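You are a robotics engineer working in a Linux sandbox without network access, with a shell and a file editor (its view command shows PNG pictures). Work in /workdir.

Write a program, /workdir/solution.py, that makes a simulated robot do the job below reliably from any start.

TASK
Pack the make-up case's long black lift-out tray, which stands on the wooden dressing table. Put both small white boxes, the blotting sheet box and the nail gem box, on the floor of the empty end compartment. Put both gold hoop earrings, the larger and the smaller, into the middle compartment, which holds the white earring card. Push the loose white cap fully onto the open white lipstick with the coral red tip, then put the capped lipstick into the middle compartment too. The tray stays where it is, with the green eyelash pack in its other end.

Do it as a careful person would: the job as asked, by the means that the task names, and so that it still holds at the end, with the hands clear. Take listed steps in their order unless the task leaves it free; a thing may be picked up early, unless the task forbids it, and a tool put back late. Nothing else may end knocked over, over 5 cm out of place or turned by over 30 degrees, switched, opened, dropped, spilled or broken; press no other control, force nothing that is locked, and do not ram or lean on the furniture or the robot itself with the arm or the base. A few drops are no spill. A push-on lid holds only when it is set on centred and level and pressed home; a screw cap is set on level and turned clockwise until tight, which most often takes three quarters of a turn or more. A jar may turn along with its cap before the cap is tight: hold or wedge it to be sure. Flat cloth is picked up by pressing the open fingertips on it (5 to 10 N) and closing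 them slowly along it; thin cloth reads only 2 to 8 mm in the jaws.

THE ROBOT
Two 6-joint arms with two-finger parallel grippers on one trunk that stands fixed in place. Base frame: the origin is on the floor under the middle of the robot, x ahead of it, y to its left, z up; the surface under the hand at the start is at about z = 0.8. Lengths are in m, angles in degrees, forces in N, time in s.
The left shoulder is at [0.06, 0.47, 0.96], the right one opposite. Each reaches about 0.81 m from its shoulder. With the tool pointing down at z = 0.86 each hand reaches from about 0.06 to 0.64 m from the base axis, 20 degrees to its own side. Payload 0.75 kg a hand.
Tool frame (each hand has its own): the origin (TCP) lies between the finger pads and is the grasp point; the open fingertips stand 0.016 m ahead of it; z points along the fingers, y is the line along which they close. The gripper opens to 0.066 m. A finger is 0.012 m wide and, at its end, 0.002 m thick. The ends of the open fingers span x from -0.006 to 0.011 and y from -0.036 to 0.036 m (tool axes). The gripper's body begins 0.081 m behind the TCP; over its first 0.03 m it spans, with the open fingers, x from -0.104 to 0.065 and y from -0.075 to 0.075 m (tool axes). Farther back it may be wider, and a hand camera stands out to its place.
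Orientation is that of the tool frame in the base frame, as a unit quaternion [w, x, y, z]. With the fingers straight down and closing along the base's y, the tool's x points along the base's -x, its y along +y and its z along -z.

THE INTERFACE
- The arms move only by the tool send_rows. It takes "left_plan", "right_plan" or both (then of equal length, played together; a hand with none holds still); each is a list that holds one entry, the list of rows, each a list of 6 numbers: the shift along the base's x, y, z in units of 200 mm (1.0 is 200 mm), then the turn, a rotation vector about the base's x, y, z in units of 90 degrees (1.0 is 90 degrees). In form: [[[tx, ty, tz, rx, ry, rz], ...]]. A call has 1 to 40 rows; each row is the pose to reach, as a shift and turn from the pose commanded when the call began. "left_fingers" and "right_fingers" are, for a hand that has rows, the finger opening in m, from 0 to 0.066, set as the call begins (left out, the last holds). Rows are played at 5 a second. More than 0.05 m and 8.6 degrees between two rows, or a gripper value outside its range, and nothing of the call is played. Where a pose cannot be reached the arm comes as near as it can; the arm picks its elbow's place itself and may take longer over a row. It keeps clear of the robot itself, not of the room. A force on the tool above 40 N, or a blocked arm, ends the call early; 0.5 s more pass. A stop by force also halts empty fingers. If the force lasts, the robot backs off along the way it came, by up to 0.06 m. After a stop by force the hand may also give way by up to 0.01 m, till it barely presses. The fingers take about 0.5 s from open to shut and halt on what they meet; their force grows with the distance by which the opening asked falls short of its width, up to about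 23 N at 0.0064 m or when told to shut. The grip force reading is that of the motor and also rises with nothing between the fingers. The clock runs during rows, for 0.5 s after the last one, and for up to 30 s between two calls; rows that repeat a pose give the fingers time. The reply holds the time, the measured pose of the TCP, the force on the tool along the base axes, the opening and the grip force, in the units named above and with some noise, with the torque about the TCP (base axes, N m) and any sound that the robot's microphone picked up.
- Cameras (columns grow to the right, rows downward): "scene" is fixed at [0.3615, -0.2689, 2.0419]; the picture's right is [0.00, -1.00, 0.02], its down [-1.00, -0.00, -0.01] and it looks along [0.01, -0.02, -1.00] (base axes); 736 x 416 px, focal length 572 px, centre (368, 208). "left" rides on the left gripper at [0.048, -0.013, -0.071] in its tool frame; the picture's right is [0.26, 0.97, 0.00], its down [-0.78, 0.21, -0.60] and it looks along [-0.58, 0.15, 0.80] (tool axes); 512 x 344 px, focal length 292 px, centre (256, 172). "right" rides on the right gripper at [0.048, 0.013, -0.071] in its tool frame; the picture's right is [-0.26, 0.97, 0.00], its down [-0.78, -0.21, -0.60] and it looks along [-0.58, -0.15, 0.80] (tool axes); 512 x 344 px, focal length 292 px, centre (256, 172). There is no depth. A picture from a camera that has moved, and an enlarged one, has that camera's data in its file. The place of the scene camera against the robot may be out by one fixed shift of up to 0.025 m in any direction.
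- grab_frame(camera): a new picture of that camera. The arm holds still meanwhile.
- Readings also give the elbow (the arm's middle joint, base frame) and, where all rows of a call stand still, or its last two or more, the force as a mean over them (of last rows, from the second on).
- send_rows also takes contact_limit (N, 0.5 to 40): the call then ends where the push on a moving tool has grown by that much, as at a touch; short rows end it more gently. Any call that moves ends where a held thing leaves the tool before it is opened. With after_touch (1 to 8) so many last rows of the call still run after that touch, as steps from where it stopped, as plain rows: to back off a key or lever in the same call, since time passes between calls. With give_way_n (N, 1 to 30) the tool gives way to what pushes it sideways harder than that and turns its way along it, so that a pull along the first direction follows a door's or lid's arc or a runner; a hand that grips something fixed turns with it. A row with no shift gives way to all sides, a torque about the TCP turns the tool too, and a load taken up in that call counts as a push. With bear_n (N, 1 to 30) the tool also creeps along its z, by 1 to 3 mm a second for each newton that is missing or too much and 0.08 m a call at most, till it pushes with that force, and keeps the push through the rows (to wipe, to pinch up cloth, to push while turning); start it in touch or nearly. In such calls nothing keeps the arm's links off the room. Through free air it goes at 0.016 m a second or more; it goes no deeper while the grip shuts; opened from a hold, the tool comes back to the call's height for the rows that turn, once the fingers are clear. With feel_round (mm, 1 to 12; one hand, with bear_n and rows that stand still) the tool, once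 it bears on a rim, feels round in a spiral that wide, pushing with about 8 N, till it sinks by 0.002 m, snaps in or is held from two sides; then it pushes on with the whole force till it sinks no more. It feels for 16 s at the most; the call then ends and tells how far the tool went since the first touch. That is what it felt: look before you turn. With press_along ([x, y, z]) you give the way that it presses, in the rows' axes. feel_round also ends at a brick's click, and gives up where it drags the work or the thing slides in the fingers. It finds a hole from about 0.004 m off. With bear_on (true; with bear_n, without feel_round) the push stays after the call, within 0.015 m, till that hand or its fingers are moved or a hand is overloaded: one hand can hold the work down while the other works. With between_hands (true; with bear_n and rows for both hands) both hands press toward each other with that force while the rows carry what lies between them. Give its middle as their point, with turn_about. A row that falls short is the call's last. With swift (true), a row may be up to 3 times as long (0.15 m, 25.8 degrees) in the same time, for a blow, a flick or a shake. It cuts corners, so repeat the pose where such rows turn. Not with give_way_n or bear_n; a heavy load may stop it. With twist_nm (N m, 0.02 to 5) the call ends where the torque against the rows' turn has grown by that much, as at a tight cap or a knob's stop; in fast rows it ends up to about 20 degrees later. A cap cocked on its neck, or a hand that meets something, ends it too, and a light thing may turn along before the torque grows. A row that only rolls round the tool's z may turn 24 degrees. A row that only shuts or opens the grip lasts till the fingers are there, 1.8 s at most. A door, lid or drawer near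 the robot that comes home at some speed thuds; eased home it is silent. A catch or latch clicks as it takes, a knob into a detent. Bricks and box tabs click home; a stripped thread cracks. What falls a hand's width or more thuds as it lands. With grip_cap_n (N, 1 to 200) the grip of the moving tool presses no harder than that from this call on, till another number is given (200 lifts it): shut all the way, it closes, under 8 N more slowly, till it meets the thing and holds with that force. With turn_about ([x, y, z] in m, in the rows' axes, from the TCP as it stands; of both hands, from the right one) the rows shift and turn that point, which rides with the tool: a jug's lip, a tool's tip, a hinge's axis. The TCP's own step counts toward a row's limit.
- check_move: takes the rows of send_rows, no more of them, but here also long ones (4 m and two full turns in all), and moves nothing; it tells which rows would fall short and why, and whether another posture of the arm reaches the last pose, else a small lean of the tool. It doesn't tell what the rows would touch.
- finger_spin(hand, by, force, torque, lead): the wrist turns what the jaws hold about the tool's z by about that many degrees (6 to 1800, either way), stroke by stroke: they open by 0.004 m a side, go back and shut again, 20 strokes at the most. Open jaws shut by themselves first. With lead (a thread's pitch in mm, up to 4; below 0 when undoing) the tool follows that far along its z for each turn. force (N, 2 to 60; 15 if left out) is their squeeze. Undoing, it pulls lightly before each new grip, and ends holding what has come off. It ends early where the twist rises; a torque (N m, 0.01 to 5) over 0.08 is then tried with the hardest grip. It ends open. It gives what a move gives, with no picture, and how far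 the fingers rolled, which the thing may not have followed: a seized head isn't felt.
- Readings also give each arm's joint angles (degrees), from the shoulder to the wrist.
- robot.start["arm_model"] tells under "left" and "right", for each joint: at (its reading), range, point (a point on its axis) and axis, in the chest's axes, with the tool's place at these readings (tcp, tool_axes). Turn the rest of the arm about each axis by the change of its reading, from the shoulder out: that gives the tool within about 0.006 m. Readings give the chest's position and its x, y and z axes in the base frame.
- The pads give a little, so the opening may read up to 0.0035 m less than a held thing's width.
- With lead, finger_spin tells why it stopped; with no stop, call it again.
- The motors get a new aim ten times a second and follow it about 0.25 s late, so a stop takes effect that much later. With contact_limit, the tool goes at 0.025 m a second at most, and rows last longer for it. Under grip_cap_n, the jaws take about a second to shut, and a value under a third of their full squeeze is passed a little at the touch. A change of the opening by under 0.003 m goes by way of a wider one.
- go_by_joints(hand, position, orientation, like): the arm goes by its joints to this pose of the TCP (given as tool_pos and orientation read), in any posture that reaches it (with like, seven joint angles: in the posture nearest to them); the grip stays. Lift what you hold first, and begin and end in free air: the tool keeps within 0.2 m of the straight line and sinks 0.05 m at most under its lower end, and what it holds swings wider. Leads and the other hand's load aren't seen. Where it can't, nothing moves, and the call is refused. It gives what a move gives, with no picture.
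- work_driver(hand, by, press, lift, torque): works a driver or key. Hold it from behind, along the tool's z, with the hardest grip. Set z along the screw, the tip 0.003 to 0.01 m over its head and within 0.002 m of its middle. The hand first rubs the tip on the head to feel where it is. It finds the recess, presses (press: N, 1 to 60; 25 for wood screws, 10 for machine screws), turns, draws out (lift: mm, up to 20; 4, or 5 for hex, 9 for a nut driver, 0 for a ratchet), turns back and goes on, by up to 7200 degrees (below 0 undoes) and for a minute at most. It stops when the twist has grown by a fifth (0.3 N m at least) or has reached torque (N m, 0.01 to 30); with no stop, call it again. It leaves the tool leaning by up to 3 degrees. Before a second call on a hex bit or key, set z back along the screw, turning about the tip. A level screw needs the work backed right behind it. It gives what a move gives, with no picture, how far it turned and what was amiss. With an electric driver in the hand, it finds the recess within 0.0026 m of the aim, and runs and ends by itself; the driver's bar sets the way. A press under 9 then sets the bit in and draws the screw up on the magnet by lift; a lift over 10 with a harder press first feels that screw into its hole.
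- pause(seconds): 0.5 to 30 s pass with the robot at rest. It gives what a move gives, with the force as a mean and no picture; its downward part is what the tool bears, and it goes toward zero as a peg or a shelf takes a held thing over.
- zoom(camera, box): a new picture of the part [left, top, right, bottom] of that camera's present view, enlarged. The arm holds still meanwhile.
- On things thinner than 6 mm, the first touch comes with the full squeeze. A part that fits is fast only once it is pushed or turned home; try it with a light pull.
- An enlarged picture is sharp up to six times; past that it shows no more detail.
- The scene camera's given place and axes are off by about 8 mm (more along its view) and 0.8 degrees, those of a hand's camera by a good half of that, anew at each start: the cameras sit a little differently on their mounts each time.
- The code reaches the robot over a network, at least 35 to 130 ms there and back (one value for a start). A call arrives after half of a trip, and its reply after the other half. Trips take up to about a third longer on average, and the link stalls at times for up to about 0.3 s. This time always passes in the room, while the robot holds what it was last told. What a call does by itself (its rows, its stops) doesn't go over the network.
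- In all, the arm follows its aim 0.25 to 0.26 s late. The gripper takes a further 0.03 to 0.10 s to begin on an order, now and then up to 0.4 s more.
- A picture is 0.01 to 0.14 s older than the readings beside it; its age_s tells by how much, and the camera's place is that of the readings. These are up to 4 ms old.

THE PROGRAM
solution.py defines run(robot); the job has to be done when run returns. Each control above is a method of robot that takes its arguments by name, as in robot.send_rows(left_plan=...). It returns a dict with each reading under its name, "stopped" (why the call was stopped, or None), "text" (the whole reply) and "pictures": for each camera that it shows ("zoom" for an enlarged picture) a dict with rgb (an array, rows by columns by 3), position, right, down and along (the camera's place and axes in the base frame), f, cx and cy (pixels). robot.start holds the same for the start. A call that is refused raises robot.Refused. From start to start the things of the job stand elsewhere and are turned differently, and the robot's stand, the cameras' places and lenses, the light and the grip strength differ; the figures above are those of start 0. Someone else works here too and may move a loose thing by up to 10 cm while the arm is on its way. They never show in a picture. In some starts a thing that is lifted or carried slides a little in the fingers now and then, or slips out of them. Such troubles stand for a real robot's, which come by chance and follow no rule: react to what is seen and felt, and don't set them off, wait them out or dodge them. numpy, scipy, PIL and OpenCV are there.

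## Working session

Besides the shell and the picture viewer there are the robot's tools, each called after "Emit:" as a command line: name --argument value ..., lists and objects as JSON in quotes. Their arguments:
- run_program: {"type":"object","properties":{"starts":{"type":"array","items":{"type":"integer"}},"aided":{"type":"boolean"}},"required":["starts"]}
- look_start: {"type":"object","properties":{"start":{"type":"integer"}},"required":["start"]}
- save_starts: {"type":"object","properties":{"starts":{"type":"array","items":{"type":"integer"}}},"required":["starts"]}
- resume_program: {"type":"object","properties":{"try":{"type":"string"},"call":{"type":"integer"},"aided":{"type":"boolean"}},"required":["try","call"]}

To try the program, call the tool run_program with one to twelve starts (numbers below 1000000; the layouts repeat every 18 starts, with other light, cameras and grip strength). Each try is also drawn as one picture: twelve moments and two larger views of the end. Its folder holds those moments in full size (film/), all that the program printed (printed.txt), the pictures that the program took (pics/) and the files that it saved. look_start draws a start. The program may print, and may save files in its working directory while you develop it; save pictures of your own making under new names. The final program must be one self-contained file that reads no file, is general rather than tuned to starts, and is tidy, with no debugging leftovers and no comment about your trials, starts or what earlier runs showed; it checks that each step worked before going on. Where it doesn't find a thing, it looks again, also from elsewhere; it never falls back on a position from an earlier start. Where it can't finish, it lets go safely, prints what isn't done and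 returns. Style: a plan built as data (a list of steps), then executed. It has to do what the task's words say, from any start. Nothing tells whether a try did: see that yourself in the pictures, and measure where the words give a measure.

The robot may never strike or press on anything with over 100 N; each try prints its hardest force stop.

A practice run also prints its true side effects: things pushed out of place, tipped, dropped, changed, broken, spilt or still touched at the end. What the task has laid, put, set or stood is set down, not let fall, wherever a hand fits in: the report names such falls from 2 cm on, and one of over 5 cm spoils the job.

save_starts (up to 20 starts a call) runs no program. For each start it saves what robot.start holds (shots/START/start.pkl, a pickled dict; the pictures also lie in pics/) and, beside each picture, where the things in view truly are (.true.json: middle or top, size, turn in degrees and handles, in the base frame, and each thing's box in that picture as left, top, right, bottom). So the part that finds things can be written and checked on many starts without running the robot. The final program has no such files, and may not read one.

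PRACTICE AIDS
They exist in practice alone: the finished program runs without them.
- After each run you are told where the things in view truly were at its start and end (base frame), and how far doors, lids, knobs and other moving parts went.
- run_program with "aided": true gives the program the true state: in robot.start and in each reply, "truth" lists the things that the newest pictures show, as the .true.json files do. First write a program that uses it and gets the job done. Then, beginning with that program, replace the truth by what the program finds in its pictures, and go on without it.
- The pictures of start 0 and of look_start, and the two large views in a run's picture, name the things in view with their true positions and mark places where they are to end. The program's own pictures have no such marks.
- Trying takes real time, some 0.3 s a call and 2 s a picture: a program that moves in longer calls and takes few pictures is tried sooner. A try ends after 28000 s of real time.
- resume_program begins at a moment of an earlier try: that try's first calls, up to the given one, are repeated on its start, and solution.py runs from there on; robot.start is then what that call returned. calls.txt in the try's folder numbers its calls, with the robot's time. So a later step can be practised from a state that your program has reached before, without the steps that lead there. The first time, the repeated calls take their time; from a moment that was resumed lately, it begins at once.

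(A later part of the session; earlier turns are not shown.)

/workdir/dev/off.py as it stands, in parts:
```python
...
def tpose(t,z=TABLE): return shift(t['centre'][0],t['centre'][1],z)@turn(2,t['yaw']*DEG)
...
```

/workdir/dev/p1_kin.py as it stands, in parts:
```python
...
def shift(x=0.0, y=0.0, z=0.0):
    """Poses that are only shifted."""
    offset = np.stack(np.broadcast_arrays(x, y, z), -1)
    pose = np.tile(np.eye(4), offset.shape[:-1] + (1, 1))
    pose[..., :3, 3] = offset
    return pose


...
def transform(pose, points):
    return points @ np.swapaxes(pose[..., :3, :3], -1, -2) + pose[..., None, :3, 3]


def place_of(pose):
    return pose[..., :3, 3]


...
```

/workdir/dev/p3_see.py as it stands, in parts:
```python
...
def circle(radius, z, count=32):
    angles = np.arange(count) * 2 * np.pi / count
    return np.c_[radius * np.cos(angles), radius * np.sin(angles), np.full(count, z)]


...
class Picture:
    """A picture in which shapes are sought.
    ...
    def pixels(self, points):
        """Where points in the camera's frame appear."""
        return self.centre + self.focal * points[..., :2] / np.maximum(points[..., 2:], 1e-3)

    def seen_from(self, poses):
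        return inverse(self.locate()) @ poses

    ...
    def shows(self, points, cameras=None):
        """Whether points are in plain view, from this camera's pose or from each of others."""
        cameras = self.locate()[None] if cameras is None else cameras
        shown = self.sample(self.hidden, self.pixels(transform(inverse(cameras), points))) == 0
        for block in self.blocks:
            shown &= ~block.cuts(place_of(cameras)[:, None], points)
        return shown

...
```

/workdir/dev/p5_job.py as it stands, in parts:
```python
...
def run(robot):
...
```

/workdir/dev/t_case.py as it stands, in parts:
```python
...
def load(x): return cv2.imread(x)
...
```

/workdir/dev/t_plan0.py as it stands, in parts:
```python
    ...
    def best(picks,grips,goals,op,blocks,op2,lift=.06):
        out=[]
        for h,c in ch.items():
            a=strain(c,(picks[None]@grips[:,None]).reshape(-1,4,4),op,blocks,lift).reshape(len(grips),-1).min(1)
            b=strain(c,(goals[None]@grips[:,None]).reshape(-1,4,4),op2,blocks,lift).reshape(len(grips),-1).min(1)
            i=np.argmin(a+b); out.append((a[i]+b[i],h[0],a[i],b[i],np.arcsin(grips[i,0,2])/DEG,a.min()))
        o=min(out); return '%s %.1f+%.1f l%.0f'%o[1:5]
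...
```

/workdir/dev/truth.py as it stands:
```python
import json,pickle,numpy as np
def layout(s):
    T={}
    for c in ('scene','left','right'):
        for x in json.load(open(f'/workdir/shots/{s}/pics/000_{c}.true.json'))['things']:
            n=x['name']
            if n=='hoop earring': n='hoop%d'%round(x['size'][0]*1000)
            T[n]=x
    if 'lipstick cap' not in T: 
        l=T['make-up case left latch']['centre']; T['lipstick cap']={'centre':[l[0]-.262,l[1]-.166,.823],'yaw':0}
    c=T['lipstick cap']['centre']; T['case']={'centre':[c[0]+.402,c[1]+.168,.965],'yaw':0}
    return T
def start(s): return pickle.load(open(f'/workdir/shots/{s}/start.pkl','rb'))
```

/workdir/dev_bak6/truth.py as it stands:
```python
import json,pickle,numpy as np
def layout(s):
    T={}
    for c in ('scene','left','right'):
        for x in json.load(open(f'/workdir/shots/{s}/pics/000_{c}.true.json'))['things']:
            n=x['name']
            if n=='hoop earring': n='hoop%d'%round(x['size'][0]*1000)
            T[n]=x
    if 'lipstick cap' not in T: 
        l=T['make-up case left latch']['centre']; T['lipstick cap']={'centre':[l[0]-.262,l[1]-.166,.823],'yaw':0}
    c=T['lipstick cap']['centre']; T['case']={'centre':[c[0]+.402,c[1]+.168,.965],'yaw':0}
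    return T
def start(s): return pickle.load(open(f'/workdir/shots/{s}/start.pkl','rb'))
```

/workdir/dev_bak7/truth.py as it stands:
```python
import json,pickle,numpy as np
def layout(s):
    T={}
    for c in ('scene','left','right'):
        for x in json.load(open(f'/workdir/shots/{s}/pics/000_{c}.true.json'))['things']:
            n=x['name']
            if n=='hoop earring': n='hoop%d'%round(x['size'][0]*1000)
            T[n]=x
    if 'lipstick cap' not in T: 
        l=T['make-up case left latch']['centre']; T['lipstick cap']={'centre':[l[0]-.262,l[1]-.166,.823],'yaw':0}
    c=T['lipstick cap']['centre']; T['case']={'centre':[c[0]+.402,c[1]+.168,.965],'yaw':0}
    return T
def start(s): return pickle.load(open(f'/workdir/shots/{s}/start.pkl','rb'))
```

```bash
cd /workdir/dev; cat > t_case3.py <<'E'
from off import *
from truth import *
def shots_of(run):
    s=int(run.split('start')[1]); T=layout(s%18); case=tpose(T['case'])
    L=pickle.load(open(f'/workdir/runs/{run}/log.pkl','rb')); out=[]
    for n,k,r in L:
        if isinstance(k,dict) and 'meta' in k and n=='grab_frame':
            m=k['meta']; tr=m['truth'].get('earring card'); d=list(r['pictures'].values())[0]
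            if 'earring card' not in m['things']: continue
            off=place_of(m['things']['earring card'])[:2]-tr['centre'][:2]
            out.append((d,m,shift(*off)@case))
    return out
if __name__=='__main__':
  ims=[]
  for run,idx in(('032_start101',[18,30,36]),('030_start34',[18,24,28]),('030_start36',[10,14,20])):
    S=shots_of(run); best=[]
    for d,m,case in S[16:]:
        rgb=cv2.imdecode(d['rgb'],1)[...,::-1]; pic=Picture('x',dict(d,rgb=rgb),lambda m=m: m['cam'])
        pts=transform(case,np.c_[np.full(20,-.19),np.linspace(-.139,.139,20),np.zeros(20)]); best.append((pic.shows(pts).mean(),pic,case,rgb))
    for _,pic,case,rgb in sorted(best,key=lambda b:-b[0])[:9:4]:
        im=rgb[...,::-1].copy()
        for f,col in((0,(0,255,0)),(.022,(255,255,0))):
            for P in (np.c_[np.full(60,-.19),np.linspace(-.139+f,.139-f,60),np.full(60,f)],*[np.c_[np.full(60,-.19),np.full(60,s*(.139-f)),np.linspace(f,.455-f,60)] for s in(1,-1)],*[np.c_[np.linspace(-.19+f,.19-f,60),np.full(60,s*.139),np.full(60,f)] for s in(1,-1)]):
                q=transform(pic.seen_from(case),P)
                for u in pic.pixels(q[q[:,2]>.02]):
                    if abs(u).max()<3000: cv2.circle(im,(int(u[0]),int(u[1])),1,col,-1)
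        ims.append(cv2.resize(im,(448,301)))
  cv2.imwrite('/tmp/v.png',np.vstack([np.hstack(ims[i:i+3]) for i in(0,3,6)]))
E
python t_case3.py
```

```text
(no output)
```

View /tmp/v.png

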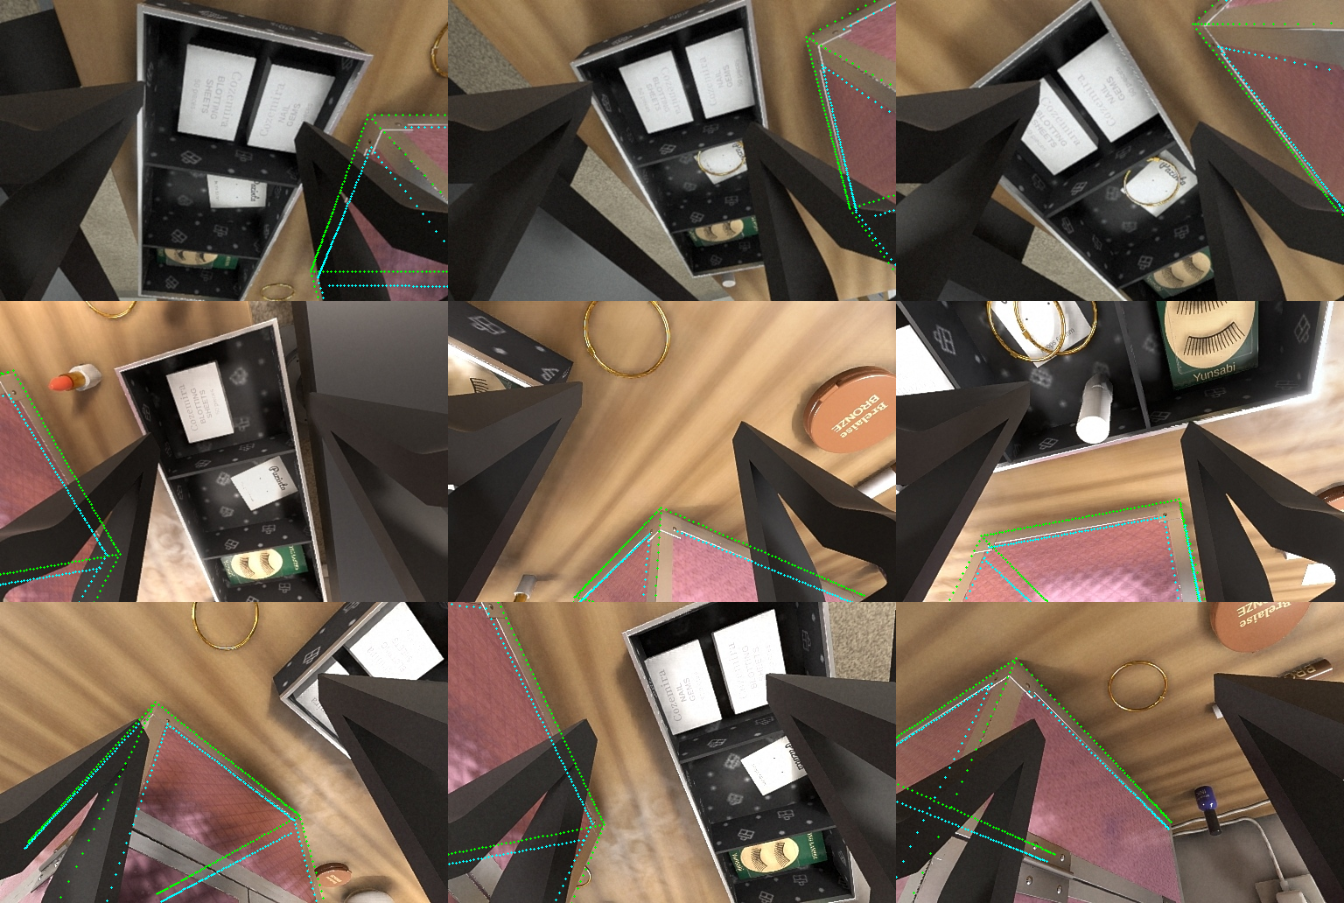

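```bash
cd /workdir; cmp solution.py clean_038.py && echo same; wc -l solution.py dev/p*.py; ls dev; ls | tail -50
```

```text
same
  1888 solution.py
   290 dev/p1_kin.py
   288 dev/p2_arm.py
   369 dev/p3_see.py
   410 dev/p4_world.py
   531 dev/p5_job.py
  3776 total
base0.py
build.sh
cal0.py
cal1.py
ed.py
fake.py
fric0.py
fric1.py
fric2.py
gather.py
hook.py
hook0.py
hook2.py
mkfall.py
mkset.py
off.py
p1_kin.py
p2_arm.py
p3_see.py
p4_world.py
p5_job.py
sh.py
sim.py
t_101.py
t_101b.py
t_101c.py
t_cal2.py
t_cal3.py
t_cal4.py
t_cal5.py
t_case.py
t_case2.py
t_case3.py
t_cp.py
t_cp2.py
t_desc.py
t_dim.py
t_end.py
t_f3.py
t_fall.py
t_fing.py
t_fing2.py
t_force.py
t_fuzz.py
t_held.py
t_k.py
t_look.py
t_mov.py
t_plan0.py
t_plan1.py
t_reach.py
t_reg.py
t_ring.py
t_scene.py
t_see0.py
t_show.py
t_sl.py
t_sl2.py
t_slip.py
t_st.py
t_w1.py
truth.py
v.py
x_cap.py
x_deep.py
x_drop.py
x_hoop.py
x_inj.py
x_res.py
__pycache__
clean_031.py
clean_038.py
dev
dev_bak1
dev_bak2
dev_bak3
dev_bak4
dev_bak5
dev_bak6
dev_bak7
pics
runs
shots
solution.py
start0
tools_truth.py
```

```bash
cd /workdir/dev; cat p4_world.py
```

```text
# ----------------------------------------------------------------------------- things

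class Thing:
    """A thing on the table. Its part of the estimate is how far it is from its anchor.

    It counts as fallen from when it slips out of a hand till it has been set down in the tray.
    """

    def __init__(self, name, shape, estimate):
        self.name, self.shape, self.estimate = name, shape, estimate
        self.anchor, self.fallen = None, False
        estimate.restart(name, np.zeros(6))

    @property
    def known(self):
        return self.anchor is not None

    def pose(self):
        return self.anchor @ twist(self.estimate[self.name])

    def place(self):
        return place_of(self.pose())

    def block(self, berth=WIDE_BERTH):
        size = self.shape.size
        return Block(self.pose() @ shift(z=size[2] / 2), size, berth)

    def assume(self, pose, doubt, level=True):
        """Take it to be at this pose, give or take a length; if level, its height is sure."""
        self.anchor = pose
        self.estimate.restart(self.name, np.zeros(6))
        self.loosen(doubt, level)

    def loosen(self, doubt, level=True):
        angle = min(doubt / self.shape.size[0], 0.2)
        free = [True, True, not level, not level, not level, len(self.shape.yaws) > 1]
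        self.estimate.loosen(self.name, np.repeat([doubt, angle], 3) * free)

    def observe(self, picture, least=0.55, guess=None):
        """Find it near its place and learn from that. Tells whether it is there."""
        def predict():
            return picture.seen_from(self.pose())

        names, slop, width = (picture.camera, self.name), self.shape.slop, self.shape.size[1]
        to_eye = np.r_[place_of(inverse(predict())), 0, 0, 0] * 2 * slop / width
        noise = np.diag(np.repeat([slop, slop / width], 3) ** 2) + np.outer(to_eye, to_eye)
        spread = np.linalg.cholesky(self.estimate.doubt(predict, names, noise))
        if guess is None:
            sighting = picture.track(self.shape, self.pose(), spread)
        else:
            start = np.linalg.solve(spread, untwist(inverse(self.pose()) @ guess))
            sighting = picture.fit(self.shape, self.pose(), spread, start)
        if sighting.quality > least:
            self.estimate.update(predict, names, noise, picture.seen_from(sighting.pose),
                                 sighting.covariance)
        return sighting.quality > least

    def adopt(self, picture, sighting, foot):
        """Take it to be what was sighted, wherever it was before."""
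        self.assume(upright(sighting.pose, foot), 0.06)
        self.observe(picture, 0.3, sighting.pose)


def tray_walls(tray):
    """The four walls and the two dividers."""
    (length, width), wall = TRAY_OUTER, (TRAY_OUTER[1] - TRAY_INNER[1]) / 2
    walls = [(0, (width - wall) / 2, length, wall), ((length - wall) / 2, 0, wall, width),
             (COMPARTMENT_PITCH / 2, 0, wall, width)]
    return [Block(tray @ shift(side * x, side * y, TRAY_HEIGHT / 2), np.r_[size, TRAY_HEIGHT],
                  TIGHT_BERTH)
            for x, y, *size in walls for side in (1, -1)]


# ----------------------------------------------------------------------------- looking

PLATFORM = Block(shift(-0.05, 0, 0.7), np.array([0.5, 1.2, 0.27]))
CLUTTER = Block(shift(0.6, 0, TABLE), np.array([0.8, 3, 0.156]), (0.004, 0.01))
TABLE_CORNERS = np.array([[0.2, -0.95], [0.74, 0.95]])
SCENE_ERRORS = np.r_[0.015, 0.015, 0.02, np.full(3, 0.8 * DEG)]
LEANS = np.array([-24, -12, 0, 12, 24]) * DEG


def views(place, distances, leans=LEANS):
    """Poses of a hand whose camera sees a place between the fingers and beyond them."""
    distances = np.asarray(distances)
    return products(shift(*place), YAWS, turn(0, leans[::2]), DOWN @ turn(1, leans),
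                    shift(0.4 * distances - 0.008, 0, -distances))


class Workplace:
    """What is known of the table, and the looking that keeps it up to date."""

    def __init__(self, robot):
        self.robot, self.estimate = robot, Filter()
        self.estimate.restart("scene", SCENE_ERRORS)
        self.arms = [Arm(robot, side, self.estimate) for side in ("left", "right")]
        self.tray = Thing("tray", TRAY_SHAPE, self.estimate)
        self.card = Thing("earring card", CARD_SHAPE, self.estimate)
        self.things = {name: Thing(name, shape, self.estimate) for name, shape in [
            ("first box", BOX_SHAPE), ("second box", BOX_SHAPE), ("first hoop", HOOP_SHAPE),
            ("second hoop", HOOP_SHAPE), ("cap", CAP_SHAPE), ("lipstick", LIPSTICK_SHAPE)]}
        self.overview, self.tiles, self.case = None, [], None
        self.parked, self.surveyed = set(), False

    @property
    def ready_arms(self):
        return [arm for arm in self.arms if arm.calibrated]

    def case_block(self):
        return Block(self.case, CASE, (0.01, 0.035))

    def furniture(self):
        """The robot's platform, the case, and the bottles and lamps at the back on either side."""
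        if self.case is None:
            return [PLATFORM]
        return [PLATFORM, self.case_block()] + [
            Block(self.case @ shift(0.1, side * 0.82, -CASE[2] / 2), np.array([0.4, 0.8, 0.4]))
            for side in (1, -1)]

    def obstacles(self, *but):
        """All that a hand has to keep clear of near the table, but for these things."""
        things = [thing.block(TIGHT_BERTH if thing.shape is BOX_SHAPE else WIDE_BERTH)
                  for thing in self.things.values()
                  if thing.known and thing not in but and thing.shape.size[2] > 0.01]
        return self.furniture() + tray_walls(self.tray.pose()) + things

    def travel(self, arm, pose):
        """Move an arm above the things on the table, with the other one out of the way."""
        for other in self.arms:
            if other is not arm:
                self.park(other)
        self.parked.discard(arm)
        self.surveyed = False
        arm.travel(pose, self.furniture() + [CLUTTER])

    def park(self, arm):
        if arm not in self.parked:
            if self.case is None and arm.pose()[0, 3] > 0.25:
                arm.slide(shift(0.25 - arm.pose()[0, 3]) @ arm.pose(), 1.0)
            side = np.sign(arm.chain.shoulder[1])
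            arm.travel(shift(0.085, side * 0.2, 1.03) @ turn(2, -side * 60 * DEG) @ DOWN,
                       self.furniture() + [CLUTTER])
            self.parked.add(arm)

    def scene_picture(self, box=None):
        data = shot(self.robot, "scene", box)
        return Picture("scene", data, lambda: camera_pose(data) @ twist(self.estimate["scene"]))

    def hand_picture(self, arm, data, q=None, past_load=True):
        """A hand's picture in which the fingers, their load and what is hidden are ignored."""
        q = arm.q if q is None else q
        picture = Picture(arm.side, data, lambda: arm.pose(q) @ arm.mount(),
                          0.002 if arm.calibrated else 0.015)
        for side in (1, -1):
            picture.hide(arm.pose(q), finger_body(arm.opening, side, [0, 0.06]))
        if arm.held and past_load:
            picture.hide(arm.pose(q) @ arm.hold, arm.held.shape.vertices)
        if self.case is not None:
            picture.blocks.append(self.case_block())
        if self.tray.known:
            picture.blocks += tray_walls(self.tray.pose() @ shift(z=-TRIM_HEIGHT / 2))
        return picture

    def look(self, arm, closely_at=None):
        """A new picture of a hand; enlarged round a place, if one is given."""
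        box = None
        if closely_at is not None:
            view = self.hand_picture(arm, arm.first_picture)
            middle = view.pixels(transform(inverse(view.locate()), np.array([closely_at])))[0]
            corner = np.clip(middle - view.size / 4, 0, view.size / 2)
            box = np.r_[corner, corner + view.size / 2]
        return self.hand_picture(arm, shot(self.robot, arm.side, box))

    def view_costs(self, arm, poses, points, shun=()):
        """How poorly each pose suits for seeing the points afresh."""
        costs = strain(arm.chain, poses, OPEN, self.furniture() + [CLUTTER])
        usable = np.isfinite(costs)
        if usable.any():
            q, view = arm.chain.joints(poses[usable]), self.hand_picture(arm, arm.first_picture)
            hidden = 1 - view.shows(points, poses[usable] @ arm.mount()).mean(1)
            novelty = np.min([norm((q - other) * [1.5, 1.5, 1.5, 1, 1, 0.4]) for other in shun]
                             or [0], 0)
            way = np.abs(q - arm.q).max(1)
            costs[usable] = 0.4 * costs[usable] + 6 * hidden + 0.2 * way - novelty
        return costs

    def go_and_see(self, arms, poses, points, shun=()):
        """Bring the best of these hands to its best pose for seeing the points. Gives its arm."""
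        costs = np.array([self.view_costs(arm, poses, points, shun) for arm in arms])
        which, best = np.unravel_index(costs.argmin(), costs.shape)
        if np.isinf(costs[which, best]):
            raise Trouble("no hand can get there to look")
        self.travel(arms[which], poses[best])
        return arms[which]

    def top_views(self, compartment, distances):
        """Poses of a hand above a compartment, and the points round its floor."""
        middle = self.tray.pose() @ shift(compartment)
        aside = shift(*grid([-0.03, 0, 0.03], [-0.03, 0, 0.03]))
        return (products(middle, aside, views(np.zeros(3), distances)),
                transform(middle, rectangle(COMPARTMENT * 0.95, FLOOR_LEVEL, 2)))

    def survey(self):
        """Take the scene camera's pictures with the arms out of the way."""
        if not self.surveyed:
            for arm in self.arms:
                self.park(arm)
            self.overview = self.scene_picture()
            size = self.overview.size
            self.tiles = [self.scene_picture(np.r_[corner, corner + size * 9 / 16])
                          for corner in np.stack(grid([0, 7 / 16], [0, 7 / 16]), -1) * size]
            self.surveyed = True
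            self.place_case()

    def place_case(self):
        self.case, covered = self.overview.find_case()
        if covered < 0.2:
            self.surveyed = False
            raise Trouble("the make-up case, which the arms must avoid, can't be made out")
        for picture in [self.overview] + self.tiles:
            picture.blocks = [self.case_block()]

    def find_tray(self):
        """Find the tray, and which way round it stands."""
        self.survey()
        picture = self.overview
        for y in (0, -0.3, 0.3, -0.5, 0.5, None):
            sightings = picture.find(TRAY_SHAPE, *TABLE_CORNERS)
            if sightings and sightings[0].quality > 0.55:
                break
            if y is None:
                raise Trouble("the tray can't be found")
            place = np.array([0.36, y, TABLE])
            picture = self.look(self.go_and_see(self.arms, views(place, [0.25]), place[None]))
        sighting = sightings[0]
        ends = sighting.pose @ turn(2, [0, np.pi])
        floor = np.stack(grid(COMPARTMENT_PITCH + np.linspace(-0.035, 0.035, 8),
                              np.linspace(-0.055, 0.055, 12), [0.02]), -1)
        greens = picture.tint_at(-PINK, transform(ends, floor))
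        greens = np.nan_to_num(greens, nan=np.nanmedian(greens) + 0.3)
        sighting.pose = ends[greens.mean(1).argmax()]
        self.tray.adopt(picture, sighting, TABLE)

    def calibrate(self, arm):
        """Learn an arm's errors from the earring card and from its own fingers.

        Where the pictures don't agree, all that they taught is forgotten and it begins anew.
        """
        estimate, shun = self.estimate, []
        for _ in range(2):
            before = estimate.state.copy(), estimate.covariance.copy(), self.card.anchor
            shots = self.study_card(arm, shun)
            arm.calibrated = bool(shots) and self.study_fingers(arm, [data for data, _ in shots])
            if arm.calibrated:
                for data, q in shots:
                    self.tray.observe(self.hand_picture(arm, data, q), 0.65)
                self.place_case()
                return
            estimate.state, estimate.covariance, self.card.anchor = before
        raise Trouble(f"the {arm.side} arm can't be calibrated")

    def study_card(self, arm, shun):
        """See the card from all sides. Gives the pictures with their postures, if they agree."""
        shots, seen = [], 0
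        while seen < 8:
            if len(shots) - seen > 3:
                return []
            poses, points = self.top_views(MIDDLE, [0.2])
            if seen:
                poses = views(self.card.place(), [0.12, 0.17])
                points = transform(self.card.pose(), rectangle(CARD * 1.2, 0.002, 2))
            self.go_and_see([arm], poses, points, shun)
            shun.append(arm.q)
            shots.append((shot(self.robot, arm.side), arm.q))
            picture = self.hand_picture(arm, *shots[-1])
            if self.card.known:
                seen += self.card.observe(picture, 0.75)
                continue
            picture.blocks, middle = [], self.tray.place()[:2]
            found = picture.find(CARD_SHAPE, middle - 0.09, middle + 0.09, FLOOR)
            if found and found[0].quality > 0.9:
                self.card.adopt(picture, found[0], FLOOR)
                seen += 1
        return shots

    def study_fingers(self, arm, shots):
        """Fit the fingers to the brightest of many pictures, in which only they stay dark."""
        def predict():
            return inverse(arm.mount())

        brightest = np.max([data["rgb"] for data in shots + [arm.first_picture]], 0)
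        picture = Picture(arm.side, dict(shots[0], rgb=brightest), arm.mount)
        noise = np.diag(np.repeat([0.0001, 0.1 * DEG], 3) ** 2)
        spread = np.linalg.cholesky(self.estimate.doubt(predict, [arm.side], noise))
        best = max((picture.track(fingers_shape(arm.opening), np.eye(4), widening * spread)
                    for widening in (1, 1.5, 2, 3)), key=lambda sighting: sighting.quality)
        if best.quality > 0.8:
            self.estimate.update(predict, [arm.side], noise, picture.seen_from(best.pose),
                                 best.covariance)
        return best.quality > 0.8

    def ground(self, place):
        """The height of the table or of the tray's floor at a place."""
        inside = self.tray.block().distance(np.r_[place[:2], FLOOR]) < 0
        return FLOOR if inside else TABLE

    def twins(self, thing):
        """The other things of its shape whose places are sure."""
        return [other for other in self.things.values() if other is not thing
                and other.shape is thing.shape and other.known and not other.fallen]

    def vacant(self, thing, places):
        """Whether its twin isn't at each place."""
        return nearest(places, [twin.place()[None] for twin in self.twins(thing)]) > 0.008

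    def plausible(self, thing, place):
        """Whether a thing can stand at a place, where neither its twin nor the card is seen."""
        clearance = min(wall.distance(place) for wall in tray_walls(self.tray.pose()))
        left_there = thing.known and norm(thing.place() - place) < 0.05
        on_card = thing.shape is not HOOP_SHAPE and self.card.block().distance(place) < 0.005
        return (clearance > thing.shape.size[1] / 2 - 0.008 and (left_there or not on_card)
                and self.vacant(thing, place[None])[0])

    def sightings(self, thing, picture, low, high, foot=TABLE):
        """What may be the thing in a picture, between two corners."""
        return [sighting for sighting in picture.find(thing.shape, low, high, foot)
                if self.plausible(thing, np.r_[sighting.pose[:2, 3], FLOOR])]

    def spot(self, thing, picture, place, reach):
        """The best sighting of a thing round a place, the nearer the better, or None."""
        found = [sighting for span in (0.015, reach) for sighting in self.sightings(
            thing, picture, place[:2] - span, place[:2] + span, self.ground(place))]
        return max((one for one in found if one.quality > 0.6), default=None,
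                   key=lambda one: one.quality - 3 * norm(place_of(one.pose) - place))

    def leads(self, thing):
        """Places where a thing may be: where the scene camera suggests, then all round."""
        if thing.known or not self.tiles:
            self.survey()
        tried = []
        found = [one for tile in self.tiles for one in self.sightings(thing, tile, *TABLE_CORNERS)]
        for sighting in sorted(found, key=lambda one: -one.quality):
            place = np.r_[sighting.pose[:2, 3], TABLE]
            new = all(norm(place - other) > 0.04 for other in tried)
            if new and sighting.quality > 0.35 and len(tried) < 4:
                tried.append(place)
                yield place
        cells = np.stack(grid(*(np.arange(*ends, 0.03) for ends in TABLE_CORNERS.T), [TABLE]), -1)
        away = norm(cells - (thing.place() if thing.known else self.tray.place()))
        cells = cells[np.argsort(away - 0.5 * ~self.overview.shows(cells)[0])]
        reach = np.min([norm(cells - arm.chain.shoulder) for arm in self.ready_arms], 0)
        free = np.min([block.distance(cells) for block in self.furniture()], 0)
        cells = cells[(reach < 0.7) & (free > 0.03)]
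        for _ in range(16):
            if len(cells):
                yield cells[0]
                cells = cells[norm(cells - cells[0]) > 0.11]

    def look_anew(self, place, shun, distances=(0.12, 0.16)):
        """A picture of a place from a posture unlike the shunned ones, which it then joins."""
        arm = self.go_and_see(self.ready_arms, views(place, distances),
                              place + circle(0.04, 0.01, 8), shun)
        shun.append(arm.q)
        return self.look(arm)

    def search_at(self, thing, places):
        """Look till a thing is seen standing where a lead or a first look put it."""
        shun = []
        for place in places:
            with suppress(Trouble):
                for _ in range(2):
                    picture = self.look_anew(place, shun)
                    if not (sighting := self.spot(thing, picture, place, 0.14)):
                        break
                    expected, place = place, place_of(sighting.pose)
                    if norm(place[:2] - expected[:2]) < 0.025:
                        thing.adopt(picture, sighting, self.ground(place))
                        return True
        return False

    def search_level(self, thing):
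        return thing.known and self.search_at(thing, [thing.place()] * 2)

    def search_tumbled(self, thing):
        """Look from more and more sides for a thing that may lie tilted or on top of another."""
        if not thing.known or thing.shape not in (BOX_SHAPE, HOOP_SHAPE):
            return False
        place, shun, pictures = np.r_[thing.place()[:2], TABLE + 0.02], [], []
        with suppress(Trouble):
            for count in (3, 2, 2):
                for _ in range(count):
                    pictures.append(self.look_anew(place, shun, [0.16]))
                    for twin in self.twins(thing):
                        pictures[-1].hide_outline(twin.shape, twin.pose())
                pose = find_tumbled(pictures, thing.shape, place, lambda at: self.vacant(thing, at))
                spread = np.diag(np.repeat([0.002, 0.05], 3))
                clear = [picture for picture in pictures
                         if picture.fit(thing.shape, pose, spread).quality > 0.75]
                if len(clear) >= 2:
                    thing.assume(pose, 0.003, level=False)
                    return any([thing.observe(picture, guess=pose) for picture in clear])
        return False

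    def search(self, thing):
        """Find a thing with the hands' cameras, first where it was and then everywhere."""
        ways = [self.search_level, self.search_tumbled][::-1 if thing.fallen else 1]
        if not (any(way(thing) for way in ways) or self.search_at(thing, self.leads(thing))):
            raise Trouble(f"the {thing.name} can't be found")
```

```bash
cd /workdir/dev; cat p3_see.py
```

```text
# ----------------------------------------------------------------------------- shapes

def rectangle(size, z, count=1):
    """Points round a rectangle, `count` on each side."""
    corners = np.array([[1, 1], [-1, 1], [-1, -1], [1, -1], [1, 1]]) * np.array(size[:2]) / 2
    points = np.concatenate([np.linspace(a, b, count, endpoint=False)
                             for a, b in zip(corners, corners[1:])])
    return np.c_[points, np.full(len(points), z)]


def circle(radius, z, count=32):
    angles = np.arange(count) * 2 * np.pi / count
    return np.c_[radius * np.cos(angles), radius * np.sin(angles), np.full(count, z)]


def lathe(*profile):
    """The vertices of a round body from its radii and heights."""
    return np.concatenate([circle(radius, z) for radius, z in profile])


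def across_rectangle(size, z, gap, count):
    """Pairs of points just inside and just outside a rectangle."""
    middles = rectangle(size, z, 2 * count)[1::2]
    outward = np.sign(middles) * np.isclose(np.abs(middles), np.r_[size[:2], np.inf] / 2)
    return np.stack([middles - gap * outward, middles + gap * outward], 1)


# A colour holds weights for the logarithms of red, green and blue. Their sum is at least one
# higher on the thing than beside it, whatever the light and the camera's cast.
DARK = np.array([0, -0.5, -2.0])
BLACK = np.array([-2.0, -0.5, 0])
BRIGHT = np.array([0, 0, 6.0])
PALE = np.array([-4.0, 0, 6.0])
GOLD = np.array([2.0, 2.0, -4.0])
CORAL = np.array([4.0, -4.0, 0])
PINK = np.array([4.0, -8.0, 4.0])
UNSURE, ANY_CHANGE = np.zeros(3), 4.0    # where the colour is unsure, any change of it counts


@dataclass(eq=False)
class Shape:
    """How a thing looks. Its origin is the middle of its foot.

    In each row of the probes the first point has the colour and the others lack it. The solids
    are convex, and the later ones hide the earlier ones; those with a colour are looked for. The
    step and the yaws are those of a search. The slop is how far the outline may be from the
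    solids', and the glare is the share of it that can't be made out.
    """
    colour: np.ndarray
    probes: np.ndarray
    solids: list
    step: float
    yaws: np.ndarray = field(default_factory=lambda: np.zeros(1))
    slop: float = 0.0002
    glare: float = 0.0

    @property
    def vertices(self):
        return np.concatenate([vertices for vertices, _ in self.solids])

    @property
    def size(self):
        return np.abs(self.vertices).max(0) * [2, 2, 1]

    def held_at(self, pose):
        """How a white thing looks at a pose in a hand, whose shadow leaves only its outline."""
        return replace(self, solids=[(transform(pose, vertices), UNSURE)
                                     for vertices, colour in self.solids if colour is PALE])


def finger_body(opening, side, lengths):
    """A finger's four edges as the hand camera sees them, at these lengths from its end."""
    end = np.array([[-0.0047, 0.0016], [-0.0047, 0], [0.0053, 0], [0.0053, 0.0016]])
    growth = np.array([[-0.34, 0.42], [-0.34, 0.08], [0.2, 0.08], [0.2, 0.42]])
    return np.concatenate([
        np.c_[(end + d * growth + [0, opening / 2]) * [1, side], np.full(4, 0.0005 - d)]
        for d in lengths])


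def fingers_shape(opening):
    """The two fingers, with probes that lead out of them at their ends and along their edges."""
    pairs = []
    for side, gap in itertools.product((1, -1), (0.0015, 0.004, 0.008)):
        exits = [(0.001, 1, [0, -side, 1]), (0.001, 2, [0, -side, 1])]
        for length in (0.001, 0.008, 0.02):
            exits += [(length, 1, [-1, 0, 0]), (length, 2, [0, -side, 0])]
        for length, corner, outward in exits:
            ring = finger_body(opening, side, [length])
            pairs += [(ring[corner] + depth * (ring.mean(0) - ring[corner]),
                       ring[corner] + gap * np.array(outward)) for depth in (0.2, 1)]
    solids = [(finger_body(opening, side, [0, 0.03]), BLACK) for side in (1, -1)]
    return Shape(BLACK, np.array(pairs), solids, 0.003, glare=0.35)


HALF_TURN = np.arange(18) * 10 * DEG
TRAY_SHAPE = Shape(
    DARK, np.concatenate([across_rectangle(TRAY_INNER, TRAY_HEIGHT, gap, 5)
                          for gap in (0.003, 0.007, 0.014)]),
    [(rectangle(TRAY_INNER, TRAY_HEIGHT - TRIM_HEIGHT / 3, 12), DARK)],
    0.01, np.arange(36) * 5 * DEG, slop=0.0015)
CARD_SHAPE = Shape(
    BRIGHT / 3, np.concatenate([across_rectangle(CARD, CARD[2], gap, 4) for gap in (0.002, 0.005)]),
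    [(rectangle(CARD, CARD[2], 3), BRIGHT / 3)], 0.003, HALF_TURN)
BOX_SHAPE = Shape(
    BRIGHT / 2, across_rectangle(BOX, BOX[2], 0.004, 4),
    [(np.r_[rectangle(BOX, 0), rectangle(BOX, BOX[2])], PALE), (rectangle(BOX, BOX[2]), BRIGHT)],
    0.004, HALF_TURN)
HOOP_SHAPE = Shape(
    GOLD, np.stack([circle(HOOP_RADIUS + gap, HOOP_WIRE / 2, 24)
                    for gap in (0, -0.0045, 0.0045)], 1),
    [(circle(HOOP_RADIUS + side * HOOP_WIRE / 2, HOOP_WIRE / 2), 1.3 * side * GOLD)
     for side in (1, -1)],
    0.0018, slop=0.001, glare=0.25)
CAP_SHAPE = Shape(
    BRIGHT / 2, np.stack([circle(CAP_RADIUS + gap, CAP_HEIGHT, 16) for gap in (-0.003, 0.003)], 1),
    [(lathe((CAP_RADIUS, 0), (CAP_RADIUS, CAP_HEIGHT)), PALE),
     (circle(CAP_RADIUS, CAP_HEIGHT), BRIGHT)],
    0.002)
BASE = lathe((BASE_RADIUS, 0), (BASE_RADIUS, BASE_HEIGHT))
SLEEVE = lathe((SLEEVE_RADIUS, BASE_HEIGHT), (SLEEVE_RADIUS, SLEEVE_TOP))
BULLET = lathe((BULLET_RADIUS, SLEEVE_TOP), (BULLET_RADIUS, BULLET_SHOULDER), (0.002, BULLET_TOP))
LIPSTICK_SHAPE = Shape(
    CORAL, np.stack([circle(radius, 0.056, 12) for radius in (0.0025, 0.011)], 1),
    [(BASE, None), (SLEEVE, GOLD), (BULLET, CORAL)], 0.002, glare=0.1)
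CAPPED_SHAPE = Shape(
    CAP_SHAPE.colour, CAP_SHAPE.probes + [0, 0, BASE_HEIGHT],
    [(BASE, None)] + [(vertices + [0, 0, BASE_HEIGHT], colour)
                      for vertices, colour in CAP_SHAPE.solids],
    0.002, glare=0.15)


# ----------------------------------------------------------------------------- pictures

@dataclass
class Sighting:
    """A fitted pose, with the shares of the outline that were in view and that matched.

    The surprise is the distance from the expected pose, in standard deviations.
    """
    pose: np.ndarray
    covariance: np.ndarray
    in_view: float = 0.0
    matched: float = 0.0
    surprise: float = 0.0

    @property
    def quality(self):
        return self.matched * min(1.0, self.in_view / 0.5)


class Picture:
    """A picture in which shapes are sought.

    `locate` gives its camera's pose as now known, and the doubt is that of the camera's height.
    """

    random = np.random.default_rng(0)

    def __init__(self, camera, data, locate, doubt=0.015):
        self.camera, self.locate, self.doubt = camera, locate, doubt
        self.rgb = cv2.GaussianBlur(data["rgb"].astype(np.float32), (0, 0), 0.6)
        self.focal, self.centre = data["f"], np.array([data["cx"], data["cy"]]) - 0.5
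        self.size = np.array(self.rgb.shape[1::-1])
        self.hidden = np.zeros(self.rgb.shape[:2], np.uint8)
        self.blocks = []

    def pixels(self, points):
        """Where points in the camera's frame appear."""
        return self.centre + self.focal * points[..., :2] / np.maximum(points[..., 2:], 1e-3)

    def seen_from(self, poses):
        return inverse(self.locate()) @ poses

    def hide(self, pose, vertices):
        """Ignore what lies behind a convex body."""
        points = transform(self.seen_from(pose), vertices)
        hull = cv2.convexHull(self.pixels(points[points[:, 2] > 0.005]).round().astype(np.int32))
        cv2.fillConvexPoly(self.hidden, hull, 1)
        cv2.polylines(self.hidden, [hull], True, 1, int(self.focal / 45))

    def hide_outline(self, shape, pose):
        """Ignore the outline of a thing that is near a pose."""
        pose = self.track(shape, pose, np.diag(np.repeat([0.002, 0.04], 3))).pose
        points = transform(self.seen_from(pose), self.outline(shape, pose)[0])
        for pixel, depth in zip(self.pixels(points).round().astype(int).tolist(), points[:, 2]):
            cv2.circle(self.hidden, pixel, int(1 + 0.0015 * self.focal / depth), 1, -1)

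    def sample(self, image, pixels):
        """The image's values at the pixels; not a number where nothing is seen."""
        image = image.astype(np.float32)
        image[self.hidden > 0] = np.nan
        where = np.clip(pixels, -9, 9999).astype(np.float32).reshape(len(pixels), -1, 2)
        values = cv2.remap(image, where, None, cv2.INTER_LINEAR, borderValue=(np.nan,) * 4)
        return values.reshape(pixels.shape[:-1] + image.shape[2:])

    def tint(self, colour):
        return np.log(self.rgb + 10) @ colour

    def tint_at(self, colour, points):
        pixels = self.pixels(transform(inverse(self.locate()), points))
        return self.sample(self.tint(colour), pixels)

    def shows(self, points, cameras=None):
        """Whether points are in plain view, from this camera's pose or from each of others."""
        cameras = self.locate()[None] if cameras is None else cameras
        shown = self.sample(self.hidden, self.pixels(transform(inverse(cameras), points))) == 0
        for block in self.blocks:
            shown &= ~block.cuts(place_of(cameras)[:, None], points)
        return shown

    def scores(self, shape, poses):
        """For each pose, the share of the shape's probes that see what they should."""
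        tint, probes, scores = self.tint(shape.colour), shape.probes.astype(np.float32), []
        poses = self.seen_from(poses).astype(np.float32)
        for batch in np.array_split(poses, 1 + len(poses) // 4000):
            pixels = self.pixels(transform(batch, probes.reshape(-1, 3)))
            values = self.sample(tint, pixels).reshape(len(batch), *probes.shape[:2])
            contrast = np.nan_to_num(values[..., 0] - values[..., 1:].max(-1))
            scores.append(np.clip(contrast, -0.3, 1).mean(1))
        return np.concatenate(scores)

    def scan(self, shape, low, high, z=TABLE, count=4):
        """The likeliest upright poses of a shape between two corners, well apart."""
        x, y = grid(*(np.arange(a, b, shape.step) for a, b in zip(low, high)))
        middle = np.c_[x, y, np.full(len(x), z + shape.probes[..., 2].mean())]
        pixels = self.pixels(transform(inverse(self.locate()), middle))
        keep = np.all(np.abs(pixels - self.size / 2) < self.size / 2, -1)
        if not keep.any():
            return []
        places = shift(x[keep], y[keep], z)
        scores = np.array([self.scores(shape, places @ turn(2, yaw)) for yaw in shape.yaws])
        yaws, scores, poses = shape.yaws[scores.argmax(0)], scores.max(0), []
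        while len(poses) < count and scores.max() > 0.15:
            best = scores.argmax()
            poses.append(places[best] @ turn(2, yaws[best]))
            scores[norm(place_of(places) - place_of(places[best])) < 6 * shape.step] = 0
        return poses

    def home_in(self, shape, pose, spread):
        """The pose that suits the probes best; the spread's columns are its likely errors."""
        best = np.zeros((1, spread.shape[1]))
        for scale, kept in ((1.4, 20), (0.6, 10), (0.3, 5), (0.15, 2), (0.07, 1)):
            steps = scale * self.random.standard_normal((1500 // len(best), *best.shape))
            tries = np.concatenate([best, *(best + steps)])
            scores = self.scores(shape, pose @ twist(tries @ spread.T))
            best = tries[np.argsort(0.004 * norm(tries) ** 2 - scores)[:kept]]
        return best[0]

    def outline(self, shape, pose):
        """Points on the shape's outline, with their outward normals in the picture and colours."""
        parts, local = [], self.seen_from(pose)
        for vertices, colour in shape.solids:
            seen = transform(local, vertices)
            vertices = vertices[seen[:, 2] > np.maximum(0.02, 0.2 * norm(seen))]
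            if colour is None or len(vertices) < 3:
                continue
            corners = self.pixels(transform(local, vertices)).astype(np.float32)
            order = cv2.convexHull(corners, returnPoints=False)[:, 0]
            corners, loop = corners[order], vertices[np.r_[order, order[0]]]
            normals = (np.roll(corners, -1, 0) - corners)[:, ::-1] * [1, -1]
            lengths = norm(normals) + 1e-9
            normals /= lengths[:, None]
            for index, (points, *rest) in enumerate(parts):
                offsets = self.pixels(transform(local, points))[:, None] - corners
                clear = (offsets * normals).sum(-1).max(-1) > 1.5
                parts[index] = [column[clear] for column in (points, *rest)]
            distance = norm(transform(local, vertices).mean(0))
            way = np.r_[0, np.cumsum(lengths)] * distance / self.focal
            marks = np.arange(shape.step / 4, way[-1], shape.step / 2)
            points = np.stack([np.interp(marks, way, column) for column in loop.T], -1)
            parts.append([points, normals[np.searchsorted(way, marks) - 1],
                          np.tile(colour, (len(points), 1))])
        nothing = [np.zeros((0, n)) for n in (3, 2, 3)]
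        return [np.concatenate(column) for column in zip(*parts)] or nothing

    def edges(self, pixels, normals, colours, reach):
        """The best edge along each normal, whether it is in view, and whether it is there."""
        steps = np.arange(-int(2 * reach) - 5, int(2 * reach) + 6) / 2
        profiles = self.sample(self.rgb, pixels[:, None] + steps[:, None] * normals[:, None])
        in_view = ~np.isnan(profiles[:, np.abs(steps) <= 2]).any((1, 2))
        changes = np.nan_to_num(np.log((profiles[:, 2:-8] + 10) / (profiles[:, 8:-2] + 10)))
        drops = np.where(colours.any(-1)[:, None], (changes * colours[:, None]).sum(-1),
                         ANY_CHANGE * norm(changes))
        best = (np.tanh(drops / 3) * (1 - 0.4 * (steps[5:-5] / reach) ** 2)).argmax(1)
        rows, near = np.arange(len(best))[:, None], best[:, None] + np.arange(1, 9)
        steepness = np.nan_to_num(norm(np.diff(profiles, axis=1))[rows, near]) ** 3 + 1e-9
        offsets = ((steps[near] + 0.25) * steepness).sum(1) / steepness.sum(1)
        found = in_view & (drops[rows[:, 0], best] > 0.6)
        return pixels + offsets[:, None] * normals, in_view, found

    def fit(self, shape, pose, spread, guess=None):
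        """Fit the shape's outline to the picture's edges, with the pose and spread as the prior."""
        size, local = spread.shape[1], self.seen_from(pose)
        x = np.zeros(size) if guess is None else guess
        nudges = np.r_[np.zeros((1, size)), 1e-3 * np.eye(size)]
        step = shape.step * self.focal / norm(place_of(local))
        for reach in np.maximum(step * np.array([1.3, 0.7, 0.3]), [3, 2.5, 2]):
            now = pose @ twist(spread @ x)
            points, normals, colours = self.outline(shape, now)
            if not len(points):
                return Sighting(now, spread @ spread.T)
            pixels = self.pixels(transform(self.seen_from(now), points))
            edges, in_view, found = self.edges(pixels, normals, colours, reach)
            for block in self.blocks:
                in_view &= ~block.cuts(place_of(self.locate()), transform(now, points))
            for _ in range(4):
                moved = self.pixels(transform(local @ twist((x + nudges) @ spread.T), points))
                misses = ((moved - edges) * normals).sum(-1)
                slopes = (misses[1:] - misses[0]) / 1e-3
                weights = (found & in_view) / (1 + (3 * misses[0] / reach) ** 2)
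                stiffness = (slopes * weights) @ slopes.T + np.eye(size)
                x = x - np.linalg.solve(stiffness, (slopes * weights) @ misses[0] + x)
        matched = found & in_view & (np.abs(misses[0]) < max(1.0, 0.6 * reach))
        return Sighting(pose @ twist(spread @ x), spread @ inverse(stiffness) @ spread.T,
                        in_view.mean(), matched.sum() / max(1, in_view.sum()) / (1 - shape.glare),
                        norm(x))

    def track(self, shape, pose, spread):
        """Find a shape that is known to be near a pose."""
        return self.fit(shape, pose, spread, self.home_in(shape, pose, spread))

    def find(self, shape, low, high, z=TABLE):
        """Sightings of an upright shape between two corners, the best first."""
        aside, tilt = 2 * shape.step + self.doubt, 2 * self.doubt
        spread = np.diag([aside, aside, self.doubt, tilt, tilt, 0.2 * (len(shape.yaws) > 1)])
        sightings = [self.fit(shape, pose, spread) for pose in self.scan(shape, low, high, z)]
        return sorted(sightings, key=lambda sighting: -sighting.quality)

    def find_case(self):
        """The middle of the case whose silhouette best covers what is pink, and how well."""
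        pixels = np.stack(grid(*(np.arange(2, size, 4) for size in self.size)), -1)
        tint = self.sample(cv2.GaussianBlur(self.tint(PINK), (0, 0), 1.5), pixels)
        pink = np.nan_to_num(np.clip(2 * (tint - np.nanmedian(tint) - 0.6), -1, 1))
        camera = self.locate()
        rays = np.c_[(pixels - self.centre) / self.focal, np.ones(len(pixels))]
        ends = transform(camera, 3 * rays)

        def middle(x, y, yaw):
            return shift(x, y, TABLE + CASE[2] / 2) @ turn(2, yaw)

        def covered(values):
            return pink[Block(middle(*values), CASE - CASE_FRAME).cuts(place_of(camera), ends)]

        best = differential_evolution(lambda values: -covered(values).sum(),
                                      [(0.55, 0.9), (-0.7, 0.7), (-0.3, 0.3)],
                                      popsize=10, tol=0.002, polish=False, seed=self.random)
        return middle(*best.x), np.mean(covered(best.x))


def find_tumbled(pictures, shape, place, allowed):
    """The pose round a place, at any height and tilt, that suits all the pictures best."""
    random, reach = Picture.random, 0.07
    x, y, rise, heading, tilt, yaw = random.uniform(
        [-reach, -reach, 0, 0, -0.1, 0], [reach, reach, 1, 2 * np.pi, 1.4, 2 * np.pi],
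        (400000, 6)).T
    lowest = np.sin(tilt) * shape.size[1] / 2
    height = TABLE + lowest + rise * (TRAY_HEIGHT + 0.003 - lowest)
    poses = (shift(place[0] + x, place[1] + y, height)
             @ turn(2, heading) @ turn(0, tilt) @ turn(2, yaw))
    spread = shape.step * np.r_[1, 1, 2, np.full(3, 3 / shape.size[1])]
    for kept, scale in ((600, 1.5), (200, 1), (60, 0.6), (20, 0.3), (5, 0.15), (1, 0)):
        poses = poses[allowed(place_of(poses))]
        scores = sum(picture.scores(shape, poses) for picture in pictures)
        poses = poses[np.argsort(-scores)[:kept]]
        steps = scale * spread * random.standard_normal((kept * 60, 6))
        poses = np.r_[poses, np.repeat(poses, 60, 0) @ twist(steps)]
    return poses[0]
```

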